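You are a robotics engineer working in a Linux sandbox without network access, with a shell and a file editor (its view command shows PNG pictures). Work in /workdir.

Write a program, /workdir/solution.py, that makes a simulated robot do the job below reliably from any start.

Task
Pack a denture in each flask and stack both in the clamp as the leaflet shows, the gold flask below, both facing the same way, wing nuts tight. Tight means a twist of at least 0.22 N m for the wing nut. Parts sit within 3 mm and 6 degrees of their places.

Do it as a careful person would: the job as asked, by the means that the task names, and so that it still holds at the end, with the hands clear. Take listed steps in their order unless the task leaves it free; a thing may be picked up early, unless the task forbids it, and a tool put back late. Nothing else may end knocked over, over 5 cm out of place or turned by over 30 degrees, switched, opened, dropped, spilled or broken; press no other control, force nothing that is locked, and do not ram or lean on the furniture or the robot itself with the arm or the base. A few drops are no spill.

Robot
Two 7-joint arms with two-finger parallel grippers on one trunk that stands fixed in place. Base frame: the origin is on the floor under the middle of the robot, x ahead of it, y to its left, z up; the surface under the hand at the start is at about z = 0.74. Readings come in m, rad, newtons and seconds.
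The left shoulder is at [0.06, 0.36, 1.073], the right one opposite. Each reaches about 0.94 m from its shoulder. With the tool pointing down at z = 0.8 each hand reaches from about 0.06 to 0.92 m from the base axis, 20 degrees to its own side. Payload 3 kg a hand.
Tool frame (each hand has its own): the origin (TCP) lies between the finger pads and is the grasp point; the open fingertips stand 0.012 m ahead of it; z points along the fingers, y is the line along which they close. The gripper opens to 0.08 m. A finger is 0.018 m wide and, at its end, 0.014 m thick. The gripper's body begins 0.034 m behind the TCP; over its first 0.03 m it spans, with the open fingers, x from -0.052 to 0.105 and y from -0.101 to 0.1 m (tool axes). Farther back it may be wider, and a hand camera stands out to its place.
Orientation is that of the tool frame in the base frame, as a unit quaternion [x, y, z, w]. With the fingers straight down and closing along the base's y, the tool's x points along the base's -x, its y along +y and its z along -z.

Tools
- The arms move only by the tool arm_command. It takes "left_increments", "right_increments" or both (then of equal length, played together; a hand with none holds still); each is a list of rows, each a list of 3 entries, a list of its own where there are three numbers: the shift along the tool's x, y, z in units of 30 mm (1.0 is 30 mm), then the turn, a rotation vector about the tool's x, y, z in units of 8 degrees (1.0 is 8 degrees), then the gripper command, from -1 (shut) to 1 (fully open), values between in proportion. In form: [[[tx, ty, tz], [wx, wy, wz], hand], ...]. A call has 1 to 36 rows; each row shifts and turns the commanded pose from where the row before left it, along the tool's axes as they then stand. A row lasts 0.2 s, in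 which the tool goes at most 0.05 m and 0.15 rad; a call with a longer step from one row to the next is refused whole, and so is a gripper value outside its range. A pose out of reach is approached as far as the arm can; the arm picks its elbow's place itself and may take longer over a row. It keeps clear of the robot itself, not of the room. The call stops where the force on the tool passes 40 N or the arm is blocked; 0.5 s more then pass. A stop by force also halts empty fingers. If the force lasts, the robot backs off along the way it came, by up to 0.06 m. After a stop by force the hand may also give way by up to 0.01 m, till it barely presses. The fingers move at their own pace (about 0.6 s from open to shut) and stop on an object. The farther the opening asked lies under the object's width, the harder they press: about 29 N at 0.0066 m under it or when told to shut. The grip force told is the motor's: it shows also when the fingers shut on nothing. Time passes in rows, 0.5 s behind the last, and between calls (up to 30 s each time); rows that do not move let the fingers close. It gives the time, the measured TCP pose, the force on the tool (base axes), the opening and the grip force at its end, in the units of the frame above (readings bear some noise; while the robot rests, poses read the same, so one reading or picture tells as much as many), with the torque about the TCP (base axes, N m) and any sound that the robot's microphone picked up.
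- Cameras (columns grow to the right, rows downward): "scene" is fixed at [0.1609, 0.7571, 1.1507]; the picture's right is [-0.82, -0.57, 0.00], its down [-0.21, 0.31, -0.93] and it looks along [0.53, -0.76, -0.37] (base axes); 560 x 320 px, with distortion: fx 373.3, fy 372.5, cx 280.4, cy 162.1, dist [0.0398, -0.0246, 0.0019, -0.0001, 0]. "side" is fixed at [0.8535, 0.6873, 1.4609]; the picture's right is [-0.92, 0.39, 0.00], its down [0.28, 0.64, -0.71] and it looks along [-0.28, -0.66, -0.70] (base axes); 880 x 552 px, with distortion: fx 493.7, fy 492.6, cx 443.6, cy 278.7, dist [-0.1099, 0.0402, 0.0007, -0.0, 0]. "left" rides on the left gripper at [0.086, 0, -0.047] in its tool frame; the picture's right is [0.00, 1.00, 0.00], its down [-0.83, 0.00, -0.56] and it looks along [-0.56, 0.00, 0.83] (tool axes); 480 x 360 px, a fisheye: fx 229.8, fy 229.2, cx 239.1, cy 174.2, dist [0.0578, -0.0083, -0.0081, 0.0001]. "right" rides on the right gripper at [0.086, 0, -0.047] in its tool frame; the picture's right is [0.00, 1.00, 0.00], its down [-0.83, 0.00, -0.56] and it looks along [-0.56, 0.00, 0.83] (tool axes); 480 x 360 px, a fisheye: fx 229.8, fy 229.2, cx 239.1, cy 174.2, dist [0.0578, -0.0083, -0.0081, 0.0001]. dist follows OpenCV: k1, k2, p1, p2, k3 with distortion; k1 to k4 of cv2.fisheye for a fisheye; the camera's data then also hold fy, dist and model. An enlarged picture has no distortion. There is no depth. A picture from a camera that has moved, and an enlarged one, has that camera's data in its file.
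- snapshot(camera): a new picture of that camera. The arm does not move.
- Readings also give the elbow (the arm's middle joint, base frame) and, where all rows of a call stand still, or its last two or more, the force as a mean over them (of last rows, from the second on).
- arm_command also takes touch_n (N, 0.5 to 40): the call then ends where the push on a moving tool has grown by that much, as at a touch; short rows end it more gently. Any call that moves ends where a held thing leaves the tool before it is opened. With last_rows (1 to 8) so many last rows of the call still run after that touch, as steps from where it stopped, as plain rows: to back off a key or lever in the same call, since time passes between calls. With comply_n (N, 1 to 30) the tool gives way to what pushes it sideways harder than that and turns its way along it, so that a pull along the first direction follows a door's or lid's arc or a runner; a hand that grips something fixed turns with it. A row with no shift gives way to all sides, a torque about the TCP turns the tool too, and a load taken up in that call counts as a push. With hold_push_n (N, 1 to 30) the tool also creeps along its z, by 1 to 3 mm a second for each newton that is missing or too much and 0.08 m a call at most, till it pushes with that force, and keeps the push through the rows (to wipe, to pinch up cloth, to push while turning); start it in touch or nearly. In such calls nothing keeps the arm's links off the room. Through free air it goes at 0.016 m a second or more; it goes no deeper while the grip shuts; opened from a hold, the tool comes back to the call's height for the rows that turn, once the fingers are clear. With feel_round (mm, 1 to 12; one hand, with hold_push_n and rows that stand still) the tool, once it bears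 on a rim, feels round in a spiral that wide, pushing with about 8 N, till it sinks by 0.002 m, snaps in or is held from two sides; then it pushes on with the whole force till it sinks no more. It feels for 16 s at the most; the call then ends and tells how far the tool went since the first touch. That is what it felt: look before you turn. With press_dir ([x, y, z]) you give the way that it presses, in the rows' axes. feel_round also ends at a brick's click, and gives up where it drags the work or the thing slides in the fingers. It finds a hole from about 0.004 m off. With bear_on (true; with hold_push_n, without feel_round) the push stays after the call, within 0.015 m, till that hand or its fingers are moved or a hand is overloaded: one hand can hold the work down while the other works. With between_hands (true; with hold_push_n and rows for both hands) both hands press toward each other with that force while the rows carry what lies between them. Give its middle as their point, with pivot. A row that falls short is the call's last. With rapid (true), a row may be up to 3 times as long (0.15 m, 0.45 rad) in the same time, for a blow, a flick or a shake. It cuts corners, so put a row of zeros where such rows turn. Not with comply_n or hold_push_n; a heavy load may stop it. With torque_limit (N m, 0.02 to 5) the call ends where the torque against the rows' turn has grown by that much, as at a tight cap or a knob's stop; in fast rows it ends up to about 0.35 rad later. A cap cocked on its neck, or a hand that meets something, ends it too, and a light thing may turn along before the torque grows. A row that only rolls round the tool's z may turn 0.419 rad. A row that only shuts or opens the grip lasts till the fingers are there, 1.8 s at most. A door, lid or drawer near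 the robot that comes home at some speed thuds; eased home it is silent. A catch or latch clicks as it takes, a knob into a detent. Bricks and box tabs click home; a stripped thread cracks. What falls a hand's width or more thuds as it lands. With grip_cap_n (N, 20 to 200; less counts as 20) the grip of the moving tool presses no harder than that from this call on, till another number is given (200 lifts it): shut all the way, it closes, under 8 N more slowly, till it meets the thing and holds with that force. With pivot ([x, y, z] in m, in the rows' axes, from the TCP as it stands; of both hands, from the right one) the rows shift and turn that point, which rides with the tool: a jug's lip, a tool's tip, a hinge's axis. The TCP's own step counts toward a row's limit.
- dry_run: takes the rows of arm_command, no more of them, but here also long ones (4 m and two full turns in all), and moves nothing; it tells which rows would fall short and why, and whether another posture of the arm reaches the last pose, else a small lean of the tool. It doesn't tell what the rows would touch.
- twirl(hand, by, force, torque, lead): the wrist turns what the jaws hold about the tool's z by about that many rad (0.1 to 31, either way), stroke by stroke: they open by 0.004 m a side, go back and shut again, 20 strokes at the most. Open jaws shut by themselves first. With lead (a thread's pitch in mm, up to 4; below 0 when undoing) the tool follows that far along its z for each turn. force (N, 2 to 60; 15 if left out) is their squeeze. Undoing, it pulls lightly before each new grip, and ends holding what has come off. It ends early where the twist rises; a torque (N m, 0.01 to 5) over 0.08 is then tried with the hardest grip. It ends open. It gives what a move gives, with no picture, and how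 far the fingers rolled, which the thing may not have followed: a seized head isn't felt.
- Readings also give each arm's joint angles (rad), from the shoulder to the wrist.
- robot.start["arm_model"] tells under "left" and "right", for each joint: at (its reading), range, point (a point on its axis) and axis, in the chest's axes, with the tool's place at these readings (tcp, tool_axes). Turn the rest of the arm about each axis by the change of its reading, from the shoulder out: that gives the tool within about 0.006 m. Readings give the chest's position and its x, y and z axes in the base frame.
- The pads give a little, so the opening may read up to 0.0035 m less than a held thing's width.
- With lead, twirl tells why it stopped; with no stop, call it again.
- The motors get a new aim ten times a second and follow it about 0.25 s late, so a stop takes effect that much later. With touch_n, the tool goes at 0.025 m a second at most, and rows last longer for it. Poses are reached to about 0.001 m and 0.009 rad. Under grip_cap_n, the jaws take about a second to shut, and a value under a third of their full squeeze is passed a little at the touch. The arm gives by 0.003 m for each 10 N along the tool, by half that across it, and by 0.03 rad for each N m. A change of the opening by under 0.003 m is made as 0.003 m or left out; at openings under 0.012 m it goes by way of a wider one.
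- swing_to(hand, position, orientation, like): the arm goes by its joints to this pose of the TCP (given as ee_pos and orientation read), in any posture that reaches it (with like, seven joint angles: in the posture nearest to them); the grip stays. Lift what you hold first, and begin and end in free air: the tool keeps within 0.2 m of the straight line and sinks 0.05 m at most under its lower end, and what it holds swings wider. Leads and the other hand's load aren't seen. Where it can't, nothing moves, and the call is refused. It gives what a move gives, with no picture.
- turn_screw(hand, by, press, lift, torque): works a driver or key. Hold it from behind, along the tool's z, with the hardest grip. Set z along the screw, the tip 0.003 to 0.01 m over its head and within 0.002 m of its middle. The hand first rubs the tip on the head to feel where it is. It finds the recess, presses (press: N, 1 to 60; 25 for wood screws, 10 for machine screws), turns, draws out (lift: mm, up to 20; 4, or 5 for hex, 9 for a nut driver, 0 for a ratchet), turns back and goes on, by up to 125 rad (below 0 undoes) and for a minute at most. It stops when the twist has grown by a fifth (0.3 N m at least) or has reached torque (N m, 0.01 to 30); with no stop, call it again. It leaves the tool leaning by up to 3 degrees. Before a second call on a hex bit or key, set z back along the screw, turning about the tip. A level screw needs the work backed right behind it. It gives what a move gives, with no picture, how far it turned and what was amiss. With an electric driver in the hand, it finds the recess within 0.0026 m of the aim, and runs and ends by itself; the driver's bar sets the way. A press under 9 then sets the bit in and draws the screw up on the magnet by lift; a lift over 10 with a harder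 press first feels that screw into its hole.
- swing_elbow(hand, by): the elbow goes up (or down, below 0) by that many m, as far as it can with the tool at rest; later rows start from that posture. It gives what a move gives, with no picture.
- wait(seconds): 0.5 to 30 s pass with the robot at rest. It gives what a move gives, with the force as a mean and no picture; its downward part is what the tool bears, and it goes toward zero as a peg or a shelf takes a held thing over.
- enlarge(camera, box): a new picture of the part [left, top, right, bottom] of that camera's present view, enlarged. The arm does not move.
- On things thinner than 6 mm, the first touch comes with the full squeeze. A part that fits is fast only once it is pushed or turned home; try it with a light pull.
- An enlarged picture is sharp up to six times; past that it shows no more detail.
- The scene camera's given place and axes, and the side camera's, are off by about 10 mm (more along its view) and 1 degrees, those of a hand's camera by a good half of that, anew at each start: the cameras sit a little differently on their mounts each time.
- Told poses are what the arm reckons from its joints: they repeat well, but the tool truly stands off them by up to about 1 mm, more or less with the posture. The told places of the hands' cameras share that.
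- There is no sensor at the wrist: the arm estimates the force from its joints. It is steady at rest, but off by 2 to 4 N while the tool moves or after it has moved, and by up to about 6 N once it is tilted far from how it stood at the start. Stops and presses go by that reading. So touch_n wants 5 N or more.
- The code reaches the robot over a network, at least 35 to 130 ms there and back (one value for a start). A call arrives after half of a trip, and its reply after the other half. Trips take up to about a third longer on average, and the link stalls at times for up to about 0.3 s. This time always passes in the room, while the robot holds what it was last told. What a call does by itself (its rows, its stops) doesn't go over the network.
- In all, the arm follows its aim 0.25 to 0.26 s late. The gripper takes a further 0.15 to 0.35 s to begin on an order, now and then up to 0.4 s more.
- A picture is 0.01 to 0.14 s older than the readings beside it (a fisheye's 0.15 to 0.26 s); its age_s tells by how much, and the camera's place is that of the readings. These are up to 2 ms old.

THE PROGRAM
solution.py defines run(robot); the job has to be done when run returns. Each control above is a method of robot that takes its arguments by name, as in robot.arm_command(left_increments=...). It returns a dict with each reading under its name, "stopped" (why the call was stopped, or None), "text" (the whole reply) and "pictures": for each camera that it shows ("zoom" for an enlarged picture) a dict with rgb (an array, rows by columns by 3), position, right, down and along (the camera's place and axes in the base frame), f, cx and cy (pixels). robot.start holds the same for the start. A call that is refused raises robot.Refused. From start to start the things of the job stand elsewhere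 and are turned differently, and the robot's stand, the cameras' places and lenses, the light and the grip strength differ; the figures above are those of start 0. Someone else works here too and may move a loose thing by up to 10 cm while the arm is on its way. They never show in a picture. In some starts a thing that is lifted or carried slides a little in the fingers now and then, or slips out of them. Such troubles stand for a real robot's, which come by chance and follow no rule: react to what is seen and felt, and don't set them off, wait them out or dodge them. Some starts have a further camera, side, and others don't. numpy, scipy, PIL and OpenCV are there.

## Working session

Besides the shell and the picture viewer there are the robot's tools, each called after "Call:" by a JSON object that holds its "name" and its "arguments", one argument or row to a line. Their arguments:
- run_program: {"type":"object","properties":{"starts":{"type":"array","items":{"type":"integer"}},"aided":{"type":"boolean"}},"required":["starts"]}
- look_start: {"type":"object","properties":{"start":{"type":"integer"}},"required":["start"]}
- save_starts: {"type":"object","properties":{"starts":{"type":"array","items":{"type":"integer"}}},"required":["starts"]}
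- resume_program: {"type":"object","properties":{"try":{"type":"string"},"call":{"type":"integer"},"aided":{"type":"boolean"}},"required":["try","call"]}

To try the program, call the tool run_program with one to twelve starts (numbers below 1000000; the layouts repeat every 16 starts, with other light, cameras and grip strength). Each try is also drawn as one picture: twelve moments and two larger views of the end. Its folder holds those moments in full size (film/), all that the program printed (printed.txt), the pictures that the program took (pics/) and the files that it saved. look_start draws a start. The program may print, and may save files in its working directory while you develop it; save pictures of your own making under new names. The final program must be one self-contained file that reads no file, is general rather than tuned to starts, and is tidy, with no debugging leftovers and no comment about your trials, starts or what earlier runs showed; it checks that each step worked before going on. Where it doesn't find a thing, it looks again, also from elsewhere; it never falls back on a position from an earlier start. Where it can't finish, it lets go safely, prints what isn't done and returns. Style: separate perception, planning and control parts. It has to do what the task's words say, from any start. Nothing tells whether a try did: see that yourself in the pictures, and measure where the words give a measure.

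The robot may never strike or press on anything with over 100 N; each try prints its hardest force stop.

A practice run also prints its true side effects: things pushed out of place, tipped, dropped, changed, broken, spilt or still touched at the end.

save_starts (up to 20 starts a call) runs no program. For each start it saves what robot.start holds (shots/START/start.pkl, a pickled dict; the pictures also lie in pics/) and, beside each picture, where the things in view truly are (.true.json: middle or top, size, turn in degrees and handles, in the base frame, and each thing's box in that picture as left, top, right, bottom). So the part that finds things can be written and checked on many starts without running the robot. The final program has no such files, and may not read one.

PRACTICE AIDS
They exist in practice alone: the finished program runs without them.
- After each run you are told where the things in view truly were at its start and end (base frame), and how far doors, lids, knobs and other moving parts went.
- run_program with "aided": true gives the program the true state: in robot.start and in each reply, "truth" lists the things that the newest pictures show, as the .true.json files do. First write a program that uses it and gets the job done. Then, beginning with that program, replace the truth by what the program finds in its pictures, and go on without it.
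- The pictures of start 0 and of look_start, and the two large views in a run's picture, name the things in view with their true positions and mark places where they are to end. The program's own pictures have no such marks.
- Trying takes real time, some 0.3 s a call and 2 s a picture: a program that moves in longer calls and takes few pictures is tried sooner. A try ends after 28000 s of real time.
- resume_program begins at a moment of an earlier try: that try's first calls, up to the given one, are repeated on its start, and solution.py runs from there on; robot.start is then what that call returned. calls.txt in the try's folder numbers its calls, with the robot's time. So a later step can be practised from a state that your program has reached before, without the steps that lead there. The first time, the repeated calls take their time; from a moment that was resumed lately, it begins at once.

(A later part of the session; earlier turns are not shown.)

Call:
{"name": "run_program", "arguments": {
  "starts": [8,9,10,11,12,13,14,15]
}}

```text
start 8: the program ran to its end; ended at 112 s after 132 calls; force stops 0; side effects: none; picture: runs/009_start8/film.png
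truly, at the start (base frame, m): flask clamp middle [0.577, -0.002, 0.843], turned 1.0 degrees; gold flask bottom middle [0.528, 0.143, 0.756], turned -91.0 degrees; knock-out disc middle [0.827, 0.234, 0.747], turned -110.0 degrees; plaster mould middle [0.576, 0.276, 0.754], turned -162.0 degrees; upper denture middle [0.826, 0.16, 0.748], turned -99.0 degrees; gold flask top middle [0.682, 0.14, 0.758], turned -91.0 degrees; gold flask lid middle [0.735, 0.258, 0.749], turned -88.0 degrees; silver flask bottom middle [0.473, -0.14, 0.756], turned 44.0 degrees; knock-out disc middle [0.722, -0.356, 0.747], turned -90.0 degrees; plaster mould middle [0.52, -0.31, 0.754], turned -28.0 degrees; upper denture middle [0.846, -0.193, 0.748], turned -98.0 degrees; silver flask top middle [0.71, -0.185, 0.758], turned 171.0 degrees; silver flask lid middle [0.826, -0.414, 0.749], turned 42.0 degrees; pressure bar middle [0.732, -0.032, 0.746], turned -104.0 degrees; red spring middle [0.817, -0.101, 0.761], turned -60.0 degrees; thick washer middle [0.573, -0.119, 0.743], turned 71.0 degrees
truly, at the end (base frame, m): flask clamp middle [0.577, -0.002, 0.843], turned 1.0 degrees; gold flask bottom middle [0.528, 0.143, 0.756], turned -91.0 degrees; knock-out disc middle [0.827, 0.234, 0.747], turned -110.0 degrees; plaster mould middle [0.576, 0.276, 0.754], turned -162.0 degrees; upper denture middle [0.826, 0.16, 0.748], turned -99.0 degrees; gold flask top middle [0.682, 0.14, 0.758], turned -91.0 degrees; gold flask lid middle [0.735, 0.258, 0.749], turned -88.0 degrees; silver flask bottom middle [0.473, -0.14, 0.756], turned 44.0 degrees; knock-out disc middle [0.722, -0.356, 0.747], turned -90.0 degrees; plaster mould middle [0.52, -0.31, 0.754], turned -28.0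 degrees; upper denture middle [0.846, -0.193, 0.748], turned -98.0 degrees; silver flask top middle [0.71, -0.185, 0.758], turned 171.0 degrees; silver flask lid middle [0.826, -0.414, 0.749], turned 42.0 degrees; pressure bar middle [0.732, -0.032, 0.746], turned -104.0 degrees; red spring middle [0.817, -0.101, 0.761], turned -60.0 degrees; thick washer middle [0.573, -0.119, 0.743], turned 71.0 degrees

start 9: the program ran to its end; ended at 105 s after 132 calls; force stops 0; side effects: none; picture: runs/009_start9/film.png
truly, at the start (base frame, m): flask clamp middle [0.595, 0.078, 0.843], turned -91.0 degrees; gold flask bottom middle [0.483, 0.24, 0.756], turned -116.0 degrees; knock-out disc middle [0.787, 0.412, 0.747], turned -174.0 degrees; plaster mould middle [0.431, 0.37, 0.754], turned -158.0 degrees; upper denture middle [0.724, 0.206, 0.748], turned -2.0 degrees; gold flask top middle [0.609, 0.233, 0.758], turned -102.0 degrees; gold flask lid middle [0.656, 0.36, 0.749], turned -91.0 degrees; silver flask bottom middle [0.562, -0.088, 0.756], turned -83.0 degrees; knock-out disc middle [0.746, -0.233, 0.747], turned 91.0 degrees; plaster mould middle [0.505, -0.207, 0.754], turned 87.0 degrees; upper denture middle [0.43, 0.028, 0.748], turned 106.0 degrees; silver flask top middle [0.676, -0.083, 0.758], turned -97.0 degrees; silver flask lid middle [0.615, -0.212, 0.749], turned 104.0 degrees; pressure bar middle [0.692, 0.075, 0.746], turned -87.0 degrees; red spring middle [0.771, 0.353, 0.751], turned 69.0 degrees; thick washer middle [0.78, 0.134, 0.753], turned -44.0 degrees
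truly, at the end (base frame, m): flask clamp middle [0.595, 0.078, 0.843], turned -91.0 degrees; gold flask bottom middle [0.483, 0.24, 0.756], turned -116.0 degrees; knock-out disc middle [0.787, 0.412, 0.747], turned -174.0 degrees; plaster mould middle [0.431, 0.37, 0.754], turned -158.0 degrees; upper denture middle [0.724, 0.206, 0.748], turned -2.0 degrees; gold flask top middle [0.609, 0.233, 0.758], turned -102.0 degrees; gold flask lid middle [0.656, 0.36, 0.749], turned -91.0 degrees; silver flask bottom middle [0.562, -0.088, 0.756], turned -83.0 degrees; knock-out disc middle [0.746, -0.233, 0.747], turned 91.0 degrees; plaster mould middle [0.505, -0.207, 0.754], turned 87.0 degrees; upper denture middle [0.43, 0.028, 0.748], turned 106.0 degrees; silver flask top middle [0.676, -0.083, 0.758], turned -97.0 degrees; silver flask lid middle [0.615, -0.212, 0.749], turned 104.0 degrees; pressure bar middle [0.692, 0.075, 0.746], turned -87.0 degrees; red spring middle [0.771, 0.353, 0.751], turned 69.0 degrees; thick washer middle [0.78, 0.134, 0.753], turned -44.0 degrees

start 10: the program ran to its end; ended at 99 s after 132 calls; force stops 0; side effects: none; picture: runs/009_start10/film.png
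truly, at the start (base frame, m): flask clamp middle [0.55, 0.056, 0.843], turned -32.0 degrees; gold flask bottom middle [0.511, 0.249, 0.756], turned -90.0 degrees; knock-out disc middle [0.823, 0.346, 0.747], turned -102.0 degrees; plaster mould middle [0.528, 0.414, 0.754], turned 22.0 degrees; upper denture middle [0.822, 0.226, 0.748], turned -87.0 degrees; gold flask top middle [0.695, 0.229, 0.758], turned -75.0 degrees; gold flask lid middle [0.659, 0.359, 0.749], turned 92.0 degrees; silver flask bottom middle [0.597, -0.095, 0.756], turned -92.0 degrees; knock-out disc middle [0.511, -0.322, 0.747], turned -156.0 degrees; plaster mould middle [0.405, -0.167, 0.754], turned -121.0 degrees; upper denture middle [0.823, -0.11, 0.748], turned -72.0 degrees; silver flask top middle [0.704, -0.109, 0.758], turned -91.0 degrees; silver flask lid middle [0.762, -0.256, 0.749], turned -21.0 degrees; pressure bar middle [0.753, 0.056, 0.746], turned -93.0 degrees; red spring middle [0.74, 0.359, 0.751], turned 159.0 degrees; thick washer middle [0.864, -0.27, 0.743], turned -160.0 degrees
truly, at the end (base frame, m): flask clamp middle [0.55, 0.056, 0.843], turned -32.0 degrees; gold flask bottom middle [0.511, 0.249, 0.756], turned -90.0 degrees; knock-out disc middle [0.823, 0.346, 0.747], turned -102.0 degrees; plaster mould middle [0.528, 0.414, 0.754], turned 22.0 degrees; upper denture middle [0.822, 0.226, 0.748], turned -87.0 degrees; gold flask top middle [0.695, 0.229, 0.758], turned -75.0 degrees; gold flask lid middle [0.659, 0.359, 0.749], turned 92.0 degrees; silver flask bottom middle [0.597, -0.095, 0.756], turned -92.0 degrees; knock-out disc middle [0.511, -0.322, 0.747], turned -156.0 degrees; plaster mould middle [0.405, -0.167, 0.754], turned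 -121.0 degrees; upper denture middle [0.823, -0.11, 0.748], turned -72.0 degrees; silver flask top middle [0.704, -0.109, 0.758], turned -91.0 degrees; silver flask lid middle [0.762, -0.256, 0.749], turned -21.0 degrees; pressure bar middle [0.753, 0.056, 0.746], turned -93.0 degrees; red spring middle [0.74, 0.359, 0.751], turned 159.0 degrees; thick washer middle [0.864, -0.27, 0.743], turned -160.0 degrees

start 11: the program ran to its end; ended at 101 s after 132 calls; force stops 0; side effects: none; picture: runs/009_start11/film.png
truly, at the start (base frame, m): flask clamp middle [0.52, 0.047, 0.843], turned -3.0 degrees; gold flask bottom middle [0.483, 0.211, 0.756], turned -101.0 degrees; knock-out disc middle [0.707, 0.188, 0.747], turned 22.0 degrees; plaster mould middle [0.559, 0.341, 0.754], turned 161.0 degrees; upper denture middle [0.825, 0.339, 0.748], turned -160.0 degrees; gold flask top middle [0.6, 0.216, 0.758], turned -84.0 degrees; gold flask lid middle [0.687, 0.341, 0.749], turned -92.0 degrees; silver flask bottom middle [0.454, -0.081, 0.756], turned 10.0 degrees; knock-out disc middle [0.571, -0.082, 0.747], turned 169.0 degrees; plaster mould middle [0.51, -0.242, 0.754], turned -118.0 degrees; upper denture middle [0.792, -0.211, 0.748], turned 75.0 degrees; silver flask top middle [0.664, -0.092, 0.758], turned -96.0 degrees; silver flask lid middle [0.642, -0.231, 0.749], turned 115.0 degrees; pressure bar middle [0.655, 0.054, 0.746], turned -95.0 degrees; red spring middle [0.559, 0.141, 0.751], turned -176.0 degrees; thick washer middle [0.753, -0.037, 0.743], turned -152.0 degrees
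truly, at the end (base frame, m): flask clamp middle [0.52, 0.047, 0.843], turned -3.0 degrees; gold flask bottom middle [0.483, 0.211, 0.756], turned -101.0 degrees; knock-out disc middle [0.707, 0.188, 0.747], turned 22.0 degrees; plaster mould middle [0.559, 0.341, 0.754], turned 161.0 degrees; upper denture middle [0.825, 0.339, 0.748], turned -160.0 degrees; gold flask top middle [0.6, 0.216, 0.758], turned -84.0 degrees; gold flask lid middle [0.687, 0.341, 0.749], turned -92.0 degrees; silver flask bottom middle [0.454, -0.081, 0.756], turned 10.0 degrees; knock-out disc middle [0.571, -0.082, 0.747], turned 169.0 degrees; plaster mould middle [0.51, -0.242, 0.754], turned -118.0 degrees; upper denture middle [0.792, -0.211, 0.748], turned 75.0 degrees; silver flask top middle [0.664, -0.092, 0.758], turned -96.0 degrees; silver flask lid middle [0.642, -0.231, 0.749], turned 115.0 degrees; pressure bar middle [0.655, 0.054, 0.746], turned -95.0 degrees; red spring middle [0.559, 0.141, 0.751], turned -176.0 degrees; thick washer middle [0.753, -0.037, 0.743], turned -152.0 degrees

start 12: the program ran to its end; ended at 102 s after 132 calls; force stops 0; side effects: none; picture: runs/009_start12/film.png
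truly, at the start (base frame, m): flask clamp middle [0.607, 0.075, 0.843], turned -90.0 degrees; gold flask bottom middle [0.467, 0.249, 0.756], turned -107.0 degrees; knock-out disc middle [0.825, 0.343, 0.747], turned 96.0 degrees; plaster mould middle [0.459, 0.372, 0.754], turned 80.0 degrees; upper denture middle [0.744, 0.233, 0.748], turned -71.0 degrees; gold flask top middle [0.651, 0.223, 0.758], turned -90.0 degrees; gold flask lid middle [0.668, 0.358, 0.749], turned -91.0 degrees; silver flask bottom middle [0.402, -0.05, 0.756], turned -18.0 degrees; knock-out disc middle [0.733, -0.255, 0.747], turned -20.0 degrees; plaster mould middle [0.471, -0.219, 0.754], turned -177.0 degrees; upper denture middle [0.775, -0.148, 0.748], turned -106.0 degrees; silver flask top middle [0.572, -0.08, 0.758], turned -107.0 degrees; silver flask lid middle [0.626, -0.299, 0.749], turned -168.0 degrees; pressure bar middle [0.707, 0.07, 0.746], turned -87.0 degrees; red spring middle [0.815, 0.397, 0.751], turned 20.0 degrees; thick washer middle [0.483, 0.064, 0.743], turned -2.0 degrees
truly, at the end (base frame, m): flask clamp middle [0.607, 0.075, 0.843], turned -90.0 degrees; gold flask bottom middle [0.467, 0.249, 0.756], turned -107.0 degrees; knock-out disc middle [0.825, 0.343, 0.747], turned 96.0 degrees; plaster mould middle [0.459, 0.372, 0.754], turned 80.0 degrees; upper denture middle [0.744, 0.233, 0.748], turned -71.0 degrees; gold flask top middle [0.651, 0.223, 0.758], turned -90.0 degrees; gold flask lid middle [0.668, 0.358, 0.749], turned -91.0 degrees; silver flask bottom middle [0.402, -0.05, 0.756], turned -18.0 degrees; knock-out disc middle [0.733, -0.255, 0.747], turned -20.0 degrees; plaster mould middle [0.471, -0.219, 0.754], turned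 -177.0 degrees; upper denture middle [0.775, -0.148, 0.748], turned -106.0 degrees; silver flask top middle [0.572, -0.08, 0.758], turned -107.0 degrees; silver flask lid middle [0.626, -0.299, 0.749], turned -168.0 degrees; pressure bar middle [0.707, 0.07, 0.746], turned -87.0 degrees; red spring middle [0.815, 0.397, 0.751], turned 20.0 degrees; thick washer middle [0.483, 0.064, 0.743], turned -2.0 degrees

start 13: the program ran to its end; ended at 100 s after 132 calls; force stops 0; side effects: none; picture: runs/009_start13/film.png
truly, at the start (base frame, m): flask clamp middle [0.651, 0.022, 0.843], turned -92.0 degrees; gold flask bottom middle [0.537, 0.201, 0.756], turned -99.0 degrees; knock-out disc middle [0.84, 0.316, 0.747], turned 51.0 degrees; plaster mould middle [0.523, 0.341, 0.754], turned 112.0 degrees; upper denture middle [0.798, 0.156, 0.748], turned -82.0 degrees; gold flask top middle [0.711, 0.173, 0.758], turned -89.0 degrees; gold flask lid middle [0.7, 0.299, 0.749], turned 116.0 degrees; silver flask bottom middle [0.511, -0.171, 0.756], turned 139.0 degrees; knock-out disc middle [0.843, -0.273, 0.747], turned 75.0 degrees; plaster mould middle [0.556, -0.319, 0.754], turned 97.0 degrees; upper denture middle [0.809, -0.175, 0.748], turned 141.0 degrees; silver flask top middle [0.692, -0.155, 0.758], turned -119.0 degrees; silver flask lid middle [0.672, -0.363, 0.749], turned -107.0 degrees; pressure bar middle [0.747, 0.015, 0.746], turned -90.0 degrees; red spring middle [0.855, 0.081, 0.761], turned -90.0 degrees; thick washer middle [0.793, 0.081, 0.751], turned 81.0 degrees
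truly, at the end (base frame, m): flask clamp middle [0.651, 0.022, 0.843], turned -92.0 degrees; gold flask bottom middle [0.537, 0.201, 0.756], turned -99.0 degrees; knock-out disc middle [0.84, 0.316, 0.747], turned 51.0 degrees; plaster mould middle [0.523, 0.341, 0.754], turned 112.0 degrees; upper denture middle [0.798, 0.156, 0.748], turned -82.0 degrees; gold flask top middle [0.711, 0.173, 0.758], turned -89.0 degrees; gold flask lid middle [0.7, 0.299, 0.749], turned 116.0 degrees; silver flask bottom middle [0.511, -0.171, 0.756], turned 139.0 degrees; knock-out disc middle [0.843, -0.273, 0.747], turned 75.0 degrees; plaster mould middle [0.556, -0.319, 0.754], turned 97.0 degrees; upper denture middle [0.809, -0.175, 0.748], turned 141.0 degrees; silver flask top middle [0.692, -0.155, 0.758], turned -119.0 degrees; silver flask lid middle [0.672, -0.363, 0.749], turned -107.0 degrees; pressure bar middle [0.747, 0.015, 0.746], turned -90.0 degrees; red spring middle [0.855, 0.081, 0.761], turned -90.0 degrees; thick washer middle [0.793, 0.081, 0.751], turned 81.0 degrees

start 14: the program ran to its end; ended at 99 s after 132 calls; force stops 0; side effects: none; picture: runs/009_start14/film.png
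truly, at the start (base frame, m): flask clamp middle [0.569, 0.105, 0.843], turned 3.0 degrees; gold flask bottom middle [0.523, 0.227, 0.756], turned -85.0 degrees; knock-out disc middle [0.872, 0.378, 0.747], turned 29.0 degrees; plaster mould middle [0.335, 0.219, 0.754], turned -59.0 degrees; upper denture middle [0.782, 0.262, 0.748], turned 84.0 degrees; gold flask top middle [0.669, 0.227, 0.758], turned -90.0 degrees; gold flask lid middle [0.588, 0.362, 0.749], turned 99.0 degrees; silver flask bottom middle [0.515, -0.097, 0.756], turned 66.0 degrees; knock-out disc middle [0.862, -0.193, 0.747], turned -107.0 degrees; plaster mould middle [0.508, -0.254, 0.754], turned -136.0 degrees; upper denture middle [0.794, -0.073, 0.748], turned -88.0 degrees; silver flask top middle [0.67, -0.137, 0.758], turned -103.0 degrees; silver flask lid middle [0.685, -0.286, 0.749], turned -56.0 degrees; pressure bar middle [0.702, 0.024, 0.746], turned -88.0 degrees; red spring middle [0.76, 0.197, 0.751], turned -78.0 degrees; thick washer middle [0.779, 0.087, 0.753], turned -39.0 degrees
truly, at the end (base frame, m): flask clamp middle [0.569, 0.105, 0.843], turned 3.0 degrees; gold flask bottom middle [0.523, 0.227, 0.756], turned -85.0 degrees; knock-out disc middle [0.872, 0.378, 0.747], turned 29.0 degrees; plaster mould middle [0.335, 0.219, 0.754], turned -59.0 degrees; upper denture middle [0.782, 0.262, 0.748], turned 84.0 degrees; gold flask top middle [0.669, 0.227, 0.758], turned -90.0 degrees; gold flask lid middle [0.588, 0.362, 0.749], turned 99.0 degrees; silver flask bottom middle [0.515, -0.097, 0.756], turned 66.0 degrees; knock-out disc middle [0.862, -0.193, 0.747], turned -107.0 degrees; plaster mould middle [0.508, -0.254, 0.754], turned -136.0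 degrees; upper denture middle [0.794, -0.073, 0.748], turned -88.0 degrees; silver flask top middle [0.67, -0.137, 0.758], turned -103.0 degrees; silver flask lid middle [0.685, -0.286, 0.749], turned -56.0 degrees; pressure bar middle [0.702, 0.024, 0.746], turned -88.0 degrees; red spring middle [0.76, 0.197, 0.751], turned -78.0 degrees; thick washer middle [0.779, 0.087, 0.753], turned -39.0 degrees

start 15: the program ran to its end; ended at 97 s after 132 calls; force stops 0; side effects: none; picture: runs/009_start15/film.png
truly, at the start (base frame, m): flask clamp middle [0.649, 0.022, 0.843], turned -97.0 degrees; gold flask bottom middle [0.511, 0.035, 0.756], turned -59.0 degrees; knock-out disc middle [0.842, 0.222, 0.747], turned 93.0 degrees; plaster mould middle [0.459, 0.224, 0.754], turned -156.0 degrees; upper denture middle [0.59, 0.236, 0.748], turned 13.0 degrees; gold flask top middle [0.723, 0.175, 0.758], turned -93.0 degrees; gold flask lid middle [0.76, 0.311, 0.749], turned -96.0 degrees; silver flask bottom middle [0.554, -0.144, 0.756], turned -89.0 degrees; knock-out disc middle [0.805, -0.301, 0.747], turned 56.0 degrees; plaster mould middle [0.566, -0.302, 0.754], turned 107.0 degrees; upper denture middle [0.815, -0.198, 0.748], turned 87.0 degrees; silver flask top middle [0.681, -0.168, 0.758], turned -109.0 degrees; silver flask lid middle [0.692, -0.347, 0.749], turned 116.0 degrees; pressure bar middle [0.756, 0.013, 0.746], turned -91.0 degrees; red spring middle [0.783, -0.137, 0.751], turned -135.0 degrees; thick washer middle [0.885, 0.276, 0.743], turned -172.0 degrees
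truly, at the end (base frame, m): flask clamp middle [0.649, 0.022, 0.843], turned -97.0 degrees; gold flask bottom middle [0.511, 0.035, 0.756], turned -59.0 degrees; knock-out disc middle [0.842, 0.222, 0.747], turned 93.0 degrees; plaster mould middle [0.459, 0.224, 0.754], turned -156.0 degrees; upper denture middle [0.59, 0.236, 0.748], turned 13.0 degrees; gold flask top middle [0.723, 0.175, 0.758], turned -93.0 degrees; gold flask lid middle [0.76, 0.311, 0.749], turned -96.0 degrees; silver flask bottom middle [0.554, -0.144, 0.756], turned -89.0 degrees; knock-out disc middle [0.805, -0.301, 0.747], turned 56.0 degrees; plaster mould middle [0.566, -0.302, 0.754], turned 107.0 degrees; upper denture middle [0.815, -0.198, 0.748], turned 87.0 degrees; silver flask top middle [0.681, -0.168, 0.758], turned -109.0 degrees; silver flask lid middle [0.692, -0.347, 0.749], turned 116.0 degrees; pressure bar middle [0.756, 0.013, 0.746], turned -91.0 degrees; red spring middle [0.783, -0.137, 0.751], turned -135.0 degrees; thick washer middle [0.885, 0.276, 0.743], turned -172.0 degrees
```

```bash
cd /workdir; ls runs
```

```text
002_start0
003_start0
004_start0
005_start7
006_start0
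007_start0
007_start2
008_start0
008_start1
008_start2
008_start3
008_start4
008_start5
008_start6
008_start7
009_start10
009_start11
009_start12
009_start13
009_start14
009_start15
009_start8
009_start9
```

```bash
cd /workdir && ls && wc -l src/*.py dev/*.py *.py
```

```text
ba.py
build.sh
dev
dv.py
fitfinger.py
fitparts.py
lib.py
mont.py
opt.py
pics
runs
shots
solution.py
src
start0
tmp
   91 src/00_head.py
   76 src/10_mesh.py
  218 src/20_vision.py
   55 dev/basic.py
   49 ba.py
   33 dv.py
   27 fitfinger.py
   48 fitparts.py
  385 lib.py
   14 mont.py
   51 opt.py
   75 solution.py
 1122 total
```

```bash
cd /workdir && cat src/00_head.py src/10_mesh.py src/20_vision.py
```

```text
"""Pack two denture flasks, stack them in the clamp and tighten the wing nuts.

Sections: geometry, shapes, perception, planning, control, and the job itself.
Poses are 4 x 4 matrices in metres; shapes are drawn in millimetres.
"""

import itertools
from dataclasses import dataclass, field
from functools import cached_property

import cv2
import numpy as np
from scipy.ndimage import map_coordinates
from scipy.spatial import cKDTree
from scipy.spatial.transform import Rotation

MM = 0.001
DEG = np.pi / 180
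TABLE_Z = 0.74
SIDES = ("left", "right")


# =============================================================================
# Geometry
# =============================================================================

def shift(x=0.0, y=0.0, z=0.0):
    pose = np.eye(4)
    pose[:3, 3] = x, y, z
    return pose


def turn(x=0.0, y=0.0, z=0.0):
    """The pose that turns by the rotation vector (x, y, z)."""
    pose = np.eye(4)
    pose[:3, :3] = cv2.Rodrigues(np.array([x, y, z], float))[0]
    return pose


def pose_of(rotation, position):
    pose = shift(*position)
    pose[:3, :3] = rotation
    return pose


def inverse(pose):
    return pose_of(pose[:3, :3].T, -pose[:3, :3].T @ pose[:3, 3])


def apply(pose, points):
    return np.asarray(points) @ pose[:3, :3].T + pose[:3, 3]


def unit(vectors):
    return vectors / (np.linalg.norm(vectors, axis=-1, keepdims=True) + 1e-15)


def wrap(angle, period=2 * np.pi):
    return (angle + period / 2) % period - period / 2


def yaw_of(pose):
    return np.arctan2(pose[1, 0] - pose[0, 1], pose[0, 0] + pose[1, 1])


def tilt_of(pose):
    return np.arccos(np.clip(pose[2, 2], -1, 1))


def turn_between(first, second):
    """The rotation vector, in outer axes, that takes one pose to another."""
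    return Rotation.from_matrix(second[:3, :3] @ first[:3, :3].T).as_rotvec()


def distance(first, second):
    return np.linalg.norm(first[:3, 3] - second[:3, 3])


def nudged(pose, move=(0, 0, 0), spin=(0, 0, 0)):
    """A pose moved, and turned about its own origin, both in outer axes."""
    return pose_of(turn(*spin)[:3, :3] @ pose[:3, :3], pose[:3, 3] + move)


def blend(first, second, share):
    return nudged(first, share * (second[:3, 3] - first[:3, 3]), share * turn_between(first, second))


def levelled(pose):
    return shift(*pose[:3, 3]) @ turn(z=yaw_of(pose))


# =============================================================================
# Shapes
# =============================================================================

def mirrored(half):
    """An anticlockwise outline from its half with positive x, listed by growing y."""
    half = np.array(half, float)
    return np.vstack([half, half[::-1] * [-1, 1]])


def clipped_box(length, width, corner):
    x, y = length / 2, width / 2
    return mirrored([(x - corner, -y), (x, corner - y), (x, y - corner), (x - corner, y)])


def circle(radius, x=0.0, y=0.0, count=24):
    angles = np.arange(count) * 2 * np.pi / count
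    radius *= 1 + (np.pi / count) ** 2 / 3
    return np.stack([x + radius * np.cos(angles), y + radius * np.sin(angles)], 1)


def inset(outline, amount):
    """An outline with each side moved inward by the amount."""
    after = unit(np.roll(outline, -1, 0) - outline) @ [[0, 1], [-1, 0]]
    before = np.roll(after, 1, 0)
    return outline + amount * (after + before) / (1 + (after * before).sum(1, keepdims=True))


def skin(rings, caps=(True, True)):
    """The faces that join rings of corners, each ring to the next."""
    faces = [np.array([low[i - 1], low[i], high[i], high[i - 1]])
             for low, high in zip(rings, rings[1:]) for i in range(len(low))]
    return faces + [rings[0][::-1]] * caps[0] + [rings[-1]] * caps[1]


def loft(outline, profile, caps=(True, True)):
    """The faces swept by an outline along a profile of (inset, height) pairs."""
    return skin([np.c_[inset(outline, amount), np.full(len(outline), z)] for amount, z in profile], caps)


class Mesh:
    """A faceted body: triangles that hide things, and edges that show in pictures."""

    def __init__(self, faces):
        faces = [np.asarray(face) * MM for face in faces]
        self.triangles = np.array([face[[0, i, i + 1]] for face in faces for i in range(1, len(face) - 1)])
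        edges = {}
        for face in faces:
            following = np.roll(face, -1, 0)
            normal = unit(np.cross(face, following).sum(0))
            for ends in zip(face, following):
                key = frozenset(tuple(np.round(end, 7)) for end in ends)
                edges.setdefault(key, [ends]).append(normal)
        self.ends = np.array([edge[0] for edge in edges.values()])
        self.normals = np.array([(edge[1], edge[-1]) for edge in edges.values()])
        self.bend = np.array([np.arccos(np.clip(edge[1] @ edge[2], -1, 1)) if len(edge) > 2 else np.pi / 2
                              for edge in edges.values()])
        corners = self.ends.reshape(-1, 3)
        self.corners = np.unique(np.round(corners, 5), axis=0)
        self.middle = (corners.min(0) + corners.max(0)) / 2
        self.radius = np.linalg.norm(corners - self.middle, axis=1).max()

    def edge_points(self, eye, spacing):
        """Points on the edges that face the eye: place, direction, and whether on a contour."""
        facing = np.einsum("ekj,ej->ek", self.normals, eye - self.ends.mean(1)) > 0
        contour = facing[:, 0] != facing[:, 1]
        shown = contour | (facing.any(1) & (self.bend > 25 * DEG))
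        starts, spans = self.ends[shown, 0], self.ends[shown, 1] - self.ends[shown, 0]
        lengths = np.linalg.norm(spans, axis=1)
        reach = np.cumsum(lengths)
        along = np.arange(spacing / 2, reach[-1], spacing)
        edge = np.searchsorted(reach, along)
        share = 1 - (reach[edge] - along) / lengths[edge]
        return starts[edge] + spans[edge] * share[:, None], unit(spans)[edge], contour[shown][edge]


# =============================================================================
# Perception
# =============================================================================

EDGE_BINS = 12


def direction_bins(normals):
    return np.round(np.arctan2(normals[..., 1], normals[..., 0]) / np.pi * EDGE_BINS).astype(int) % EDGE_BINS


def nearness_maps(places, normals, size, reach):
    """For each edge direction, a map that falls from 1 on such an edge to 0 at the reach."""
    columns, rows = np.round(places).astype(int).T
    inside = (columns >= 0) & (columns < size[1]) & (rows >= 0) & (rows < size[0])
    angles = np.arctan2(normals[:, 1], normals[:, 0])
    maps = np.empty((EDGE_BINS, *size), np.float32)
    for index in range(EDGE_BINS):
        alike = inside & (abs(wrap(angles - index * np.pi / EDGE_BINS, np.pi)) < np.pi / EDGE_BINS)
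        blank = np.ones(size, np.uint8)
        blank[rows[alike], columns[alike]] = 0
        maps[index] = 1 - np.minimum(cv2.distanceTransform(blank, cv2.DIST_L2, 3) / reach, 1) ** 2
    return maps


def edge_keys(places, normals, scale):
    """Edge points as vectors whose distance weighs both place and direction."""
    x, y = normals.T
    return np.c_[places, scale * (x * x - y * y), scale * 2 * x * y]


def hidden(points, triangles):
    """Which points, seen from the origin, lie behind one of the triangles."""
    a, b, c = triangles.transpose(1, 0, 2)
    sides = np.stack([np.cross(b, c), np.cross(c, a), np.cross(a, b)])
    volumes = (sides[0] * a).sum(1)
    solid = abs(volumes) > 1e-12
    shares = (sides[:, solid] / volumes[solid, None]).astype(np.float32) @ points.T.astype(np.float32)
    behind = shares.sum(0) > 1 + 0.3 * MM / np.linalg.norm(points, axis=1)
    return ((shares.min(0) > 0) & behind).any(0)


class Picture:
    """A pinhole picture, its camera's pose, and the triangles known to block its view."""

    def __init__(self, rgb, focal, centre, pose, blockers=None):
        self.rgb, self.focal, self.centre, self.pose = rgb, focal, np.array(centre), pose
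        self.blockers = np.zeros((0, 3, 3)) if blockers is None else blockers
        self.size = rgb.shape[:2]

    @property
    def eye(self):
        return self.pose[:3, 3]

    def project(self, points):
        local = apply(inverse(self.pose), points)
        return self.focal * local[..., :2] / np.maximum(local[..., 2:], 1e-3) + self.centre

    def project_edges(self, points, directions):
        pixels = self.project(points)
        return pixels, unit(self.project(points + 0.1 * MM * directions) - pixels) @ [[0, 1], [-1, 0]]

    def rays(self, pixels):
        return np.c_[(pixels - self.centre) / self.focal, np.ones(len(pixels))] @ self.pose[:3, :3].T

    def on_level(self, pixels, z):
        rays = self.rays(pixels)
        return self.eye + rays * ((z - self.eye[2]) / np.minimum(rays[:, 2:], -1e-3))

    def contains(self, pixels, border=3):
        return ((pixels > border) & (pixels < np.array(self.size[::-1]) - 1 - border)).all(-1)

    def scale_at(self, point):
        """Pixels per metre at a point."""
        return self.focal / max(apply(inverse(self.pose), point)[2], 0.01)

    @cached_property
    def edges(self):
        """Sub-pixel edge points: places, normals and weights."""
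        image = cv2.GaussianBlur(np.sqrt(self.rgb.astype(np.float32) + 80), (0, 0), 0.9)
        grey = image.mean(2, keepdims=True)
        image = np.dstack([grey, cv2.GaussianBlur(image - grey, (0, 0), 0.8) * 0.7])
        gx, gy = cv2.Scharr(image, -1, 1, 0) / 32, cv2.Scharr(image, -1, 0, 1) / 32
        xx, yy, xy = (gx * gx).sum(2), (gy * gy).sum(2), (gx * gy).sum(2)
        strength = np.sqrt(np.hypot(xx - yy, 2 * xy))
        floor = max(3.0 * np.quantile(strength, 0.4), 0.025)
        strongest = cv2.dilate(strength, np.ones((9, 9), np.uint8))
        rows, columns = np.nonzero(strength > np.maximum(floor, 0.18 * strongest))
        slant, level = (cv2.GaussianBlur(part, (0, 0), 0.8)[rows, columns] for part in (2 * xy, xx - yy))
        angles = np.arctan2(slant, level) / 2
        normals = np.stack([np.cos(angles), np.sin(angles)], 1).astype(float)
        places = np.stack([columns, rows], 1).astype(float)
        here = strength[rows, columns]
        before, after = (map_coordinates(strength, (places + step * normals).T[::-1], order=1) for step in (-1, 1))
        ridge = (here > before) & (here >= after) & (2 * here - before - after > 0.1 * here) & self.contains(places)
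        offset = (after - before)[ridge] / (2 * (2 * here - before - after)[ridge])
        weights = np.clip(here[ridge] / floor - 0.7, 0, 2) / 2 * np.sqrt(here / strongest[rows, columns])[ridge]
        return places[ridge] + offset[:, None] * normals[ridge], normals[ridge], weights

    @cached_property
    def edge_tree(self):
        return cKDTree(edge_keys(*self.edges[:2], 2.5))

    @cached_property
    def edge_maps(self):
        """Nearness to edges, at half size."""
        return nearness_maps(self.edges[0] / 2, self.edges[1], (self.size[0] // 2, self.size[1] // 2), 2.5)

    def visible(self, points, triangles):
        """Which points lie in the picture and behind neither the triangles nor the blockers."""
        to_camera = inverse(self.pose)
        shown = self.contains(self.project(points))
        if shown.any():
            triangles = np.concatenate([triangles, self.blockers])
            pixels, corners = self.project(points[shown]), self.project(triangles)
            near = ((corners.max(1) >= pixels.min(0)) & (corners.min(1) <= pixels.max(0))).all(1)
            shown[shown] = ~hidden(apply(to_camera, points[shown]), apply(to_camera, triangles[near]))
        return shown

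    def visible_edges(self, mesh, pose, spacing=3.0):
        """The edge points of a mesh, in its own frame, that this picture can show."""
        step = min(spacing / self.scale_at(apply(pose, mesh.middle)), mesh.radius / 8)
        points, directions, contour = mesh.edge_points(apply(inverse(pose), self.eye), step)
        shown = self.visible(apply(pose, points), apply(pose, mesh.triangles))
        return points[shown], directions[shown], contour[shown]


@dataclass
class Fit:
    """A pose and the share of the mesh's visible edges that the pictures confirm there."""
    pose: np.ndarray
    score: float


def edge_equations(picture, outline, pose, reach):
    """Linearised distances from picture edges to the nearest model edges: matrix, gaps, weights."""
    points, directions = apply(pose, outline[0]), outline[1] @ pose[:3, :3].T
    if len(points) < 5:
        return np.zeros((0, 6)), np.zeros(0), np.zeros(0)
    pixels, normals = picture.project_edges(points, directions)
    places, seen_normals, weights = picture.edges
    near = ((places > pixels.min(0) - reach) & (places < pixels.max(0) + reach)).all(1)
    tree = cKDTree(edge_keys(pixels, normals, reach + 2))
    apart, nearest = tree.query(edge_keys(places[near], seen_normals[near], reach + 2),
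                                distance_upper_bound=np.hypot(reach, 2.0))
    found = np.isfinite(apart)
    nearest = nearest[found]
    points, pixels, normals = points[nearest], pixels[nearest], normals[nearest]
    gaps = ((places[near][found] - pixels) * normals).sum(1)
    depths = (points - picture.eye) @ picture.pose[:3, 2]
    slopes = np.c_[normals * picture.focal, -(normals * (pixels - picture.centre)).sum(1)] / depths[:, None]
    slopes = slopes @ picture.pose[:3, :3].T
    matrix = np.c_[slopes, np.cross(points - pose[:3, 3], slopes)]
    return matrix, gaps, weights[near][found] * np.maximum(1 - (gaps / reach) ** 2, 0) ** 2


def edge_score(pictures, outlines, pose):
    confirmed, total = 0.0, 5.0
    for picture, (points, directions, contour) in zip(pictures, outlines):
        if len(points):
            pixels, normals = picture.project_edges(apply(pose, points), directions @ pose[:3, :3].T)
            apart = picture.edge_tree.query(edge_keys(pixels, normals, 2.5), distance_upper_bound=3.0)[0]
            weights = np.where(contour, 1.0, 0.4)
            confirmed += weights @ np.clip((2.6 - apart) / 1.2, 0, 1)
            total += weights.sum()
    return confirmed / total


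def refine(mesh, pictures, pose, doubt, prior=None, reaches=(6, 4, 3, 2)):
    """Settle a mesh on the pictures' edges. Doubt is the spread of the prior pose: 3 shifts, 3 turns."""
    prior = pose if prior is None else prior
    stiffness = np.diag(1 / np.asarray(doubt, float) ** 2)
    outlines, outlined_at = None, None
    for reach in reaches:
        if outlines is None or np.linalg.norm(turn_between(outlined_at, pose)) > 2 * DEG \
                or distance(outlined_at, pose) > 1 * MM:
            outlines, outlined_at = [picture.visible_edges(mesh, pose) for picture in pictures], pose
        for _ in range(5):
            normal = stiffness.copy()
            pull = stiffness @ np.r_[prior[:3, 3] - pose[:3, 3], turn_between(pose, prior)]
            for picture, outline in zip(pictures, outlines):
                matrix, gaps, weights = edge_equations(picture, outline, pose, reach)
                normal += 0.1 * (matrix.T * weights) @ matrix
                pull += 0.1 * (matrix.T * weights) @ gaps
            step = np.linalg.solve(normal, pull)
            pose = nudged(pose, step[:3], step[3:])
            if np.linalg.norm(step[:3]) + mesh.radius * np.linalg.norm(step[3:]) < 0.02 * MM:
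                break
    return Fit(pose, edge_score(pictures, outlines, pose))


def slide(mesh, picture, pose, span, across):
    """Slide a mesh by up to the span, square to the direction across, to where it matches best."""
    points, directions, contour = picture.visible_edges(mesh, pose, spacing=8.0)
    if len(points) < 8:
        return Fit(pose, 0.0)
    pixels, normals = picture.project_edges(apply(pose, points), directions @ pose[:3, :3].T)
    middle = apply(pose, mesh.middle)
    reach = int(min(span * picture.scale_at(middle) / 2 + 1, 120))
    height, width = picture.edge_maps.shape[1:]
    votes = np.zeros((2 * reach + 1, 2 * reach + 1), np.float32)
    weights = np.where(contour, 1.0, 0.4).astype(np.float32)
    for (left, top), index, weight in zip(np.round(pixels / 2).astype(int) - reach, direction_bins(normals), weights):
        patch = picture.edge_maps[index, max(top, 0):top + len(votes), max(left, 0):left + len(votes)]
        votes[max(-top, 0):height - top, max(-left, 0):width - left] += weight * patch
    row, column = np.unravel_index(votes.argmax(), votes.shape)
    ray = picture.rays(picture.project(middle[None]) + 2 * np.array([column - reach, row - reach]))[0]
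    moved = picture.eye + ray * ((middle - picture.eye) @ across) / (ray @ across)
    return Fit(nudged(pose, moved - middle), votes.max() / (weights.sum() + 3))


def locate(mesh, pictures, guesses, span, doubt, across=(0, 0, 1), tries=3):
    """The best fit of a mesh that can be reached from any of the guessed poses."""
    rough = sorted((slide(mesh, pictures[0], guess, span, np.array(across)) for guess in guesses),
                   key=lambda fit: -fit.score)
    return max((refine(mesh, pictures, fit.pose, doubt) for fit in rough[:tries]), key=lambda fit: fit.score)
```

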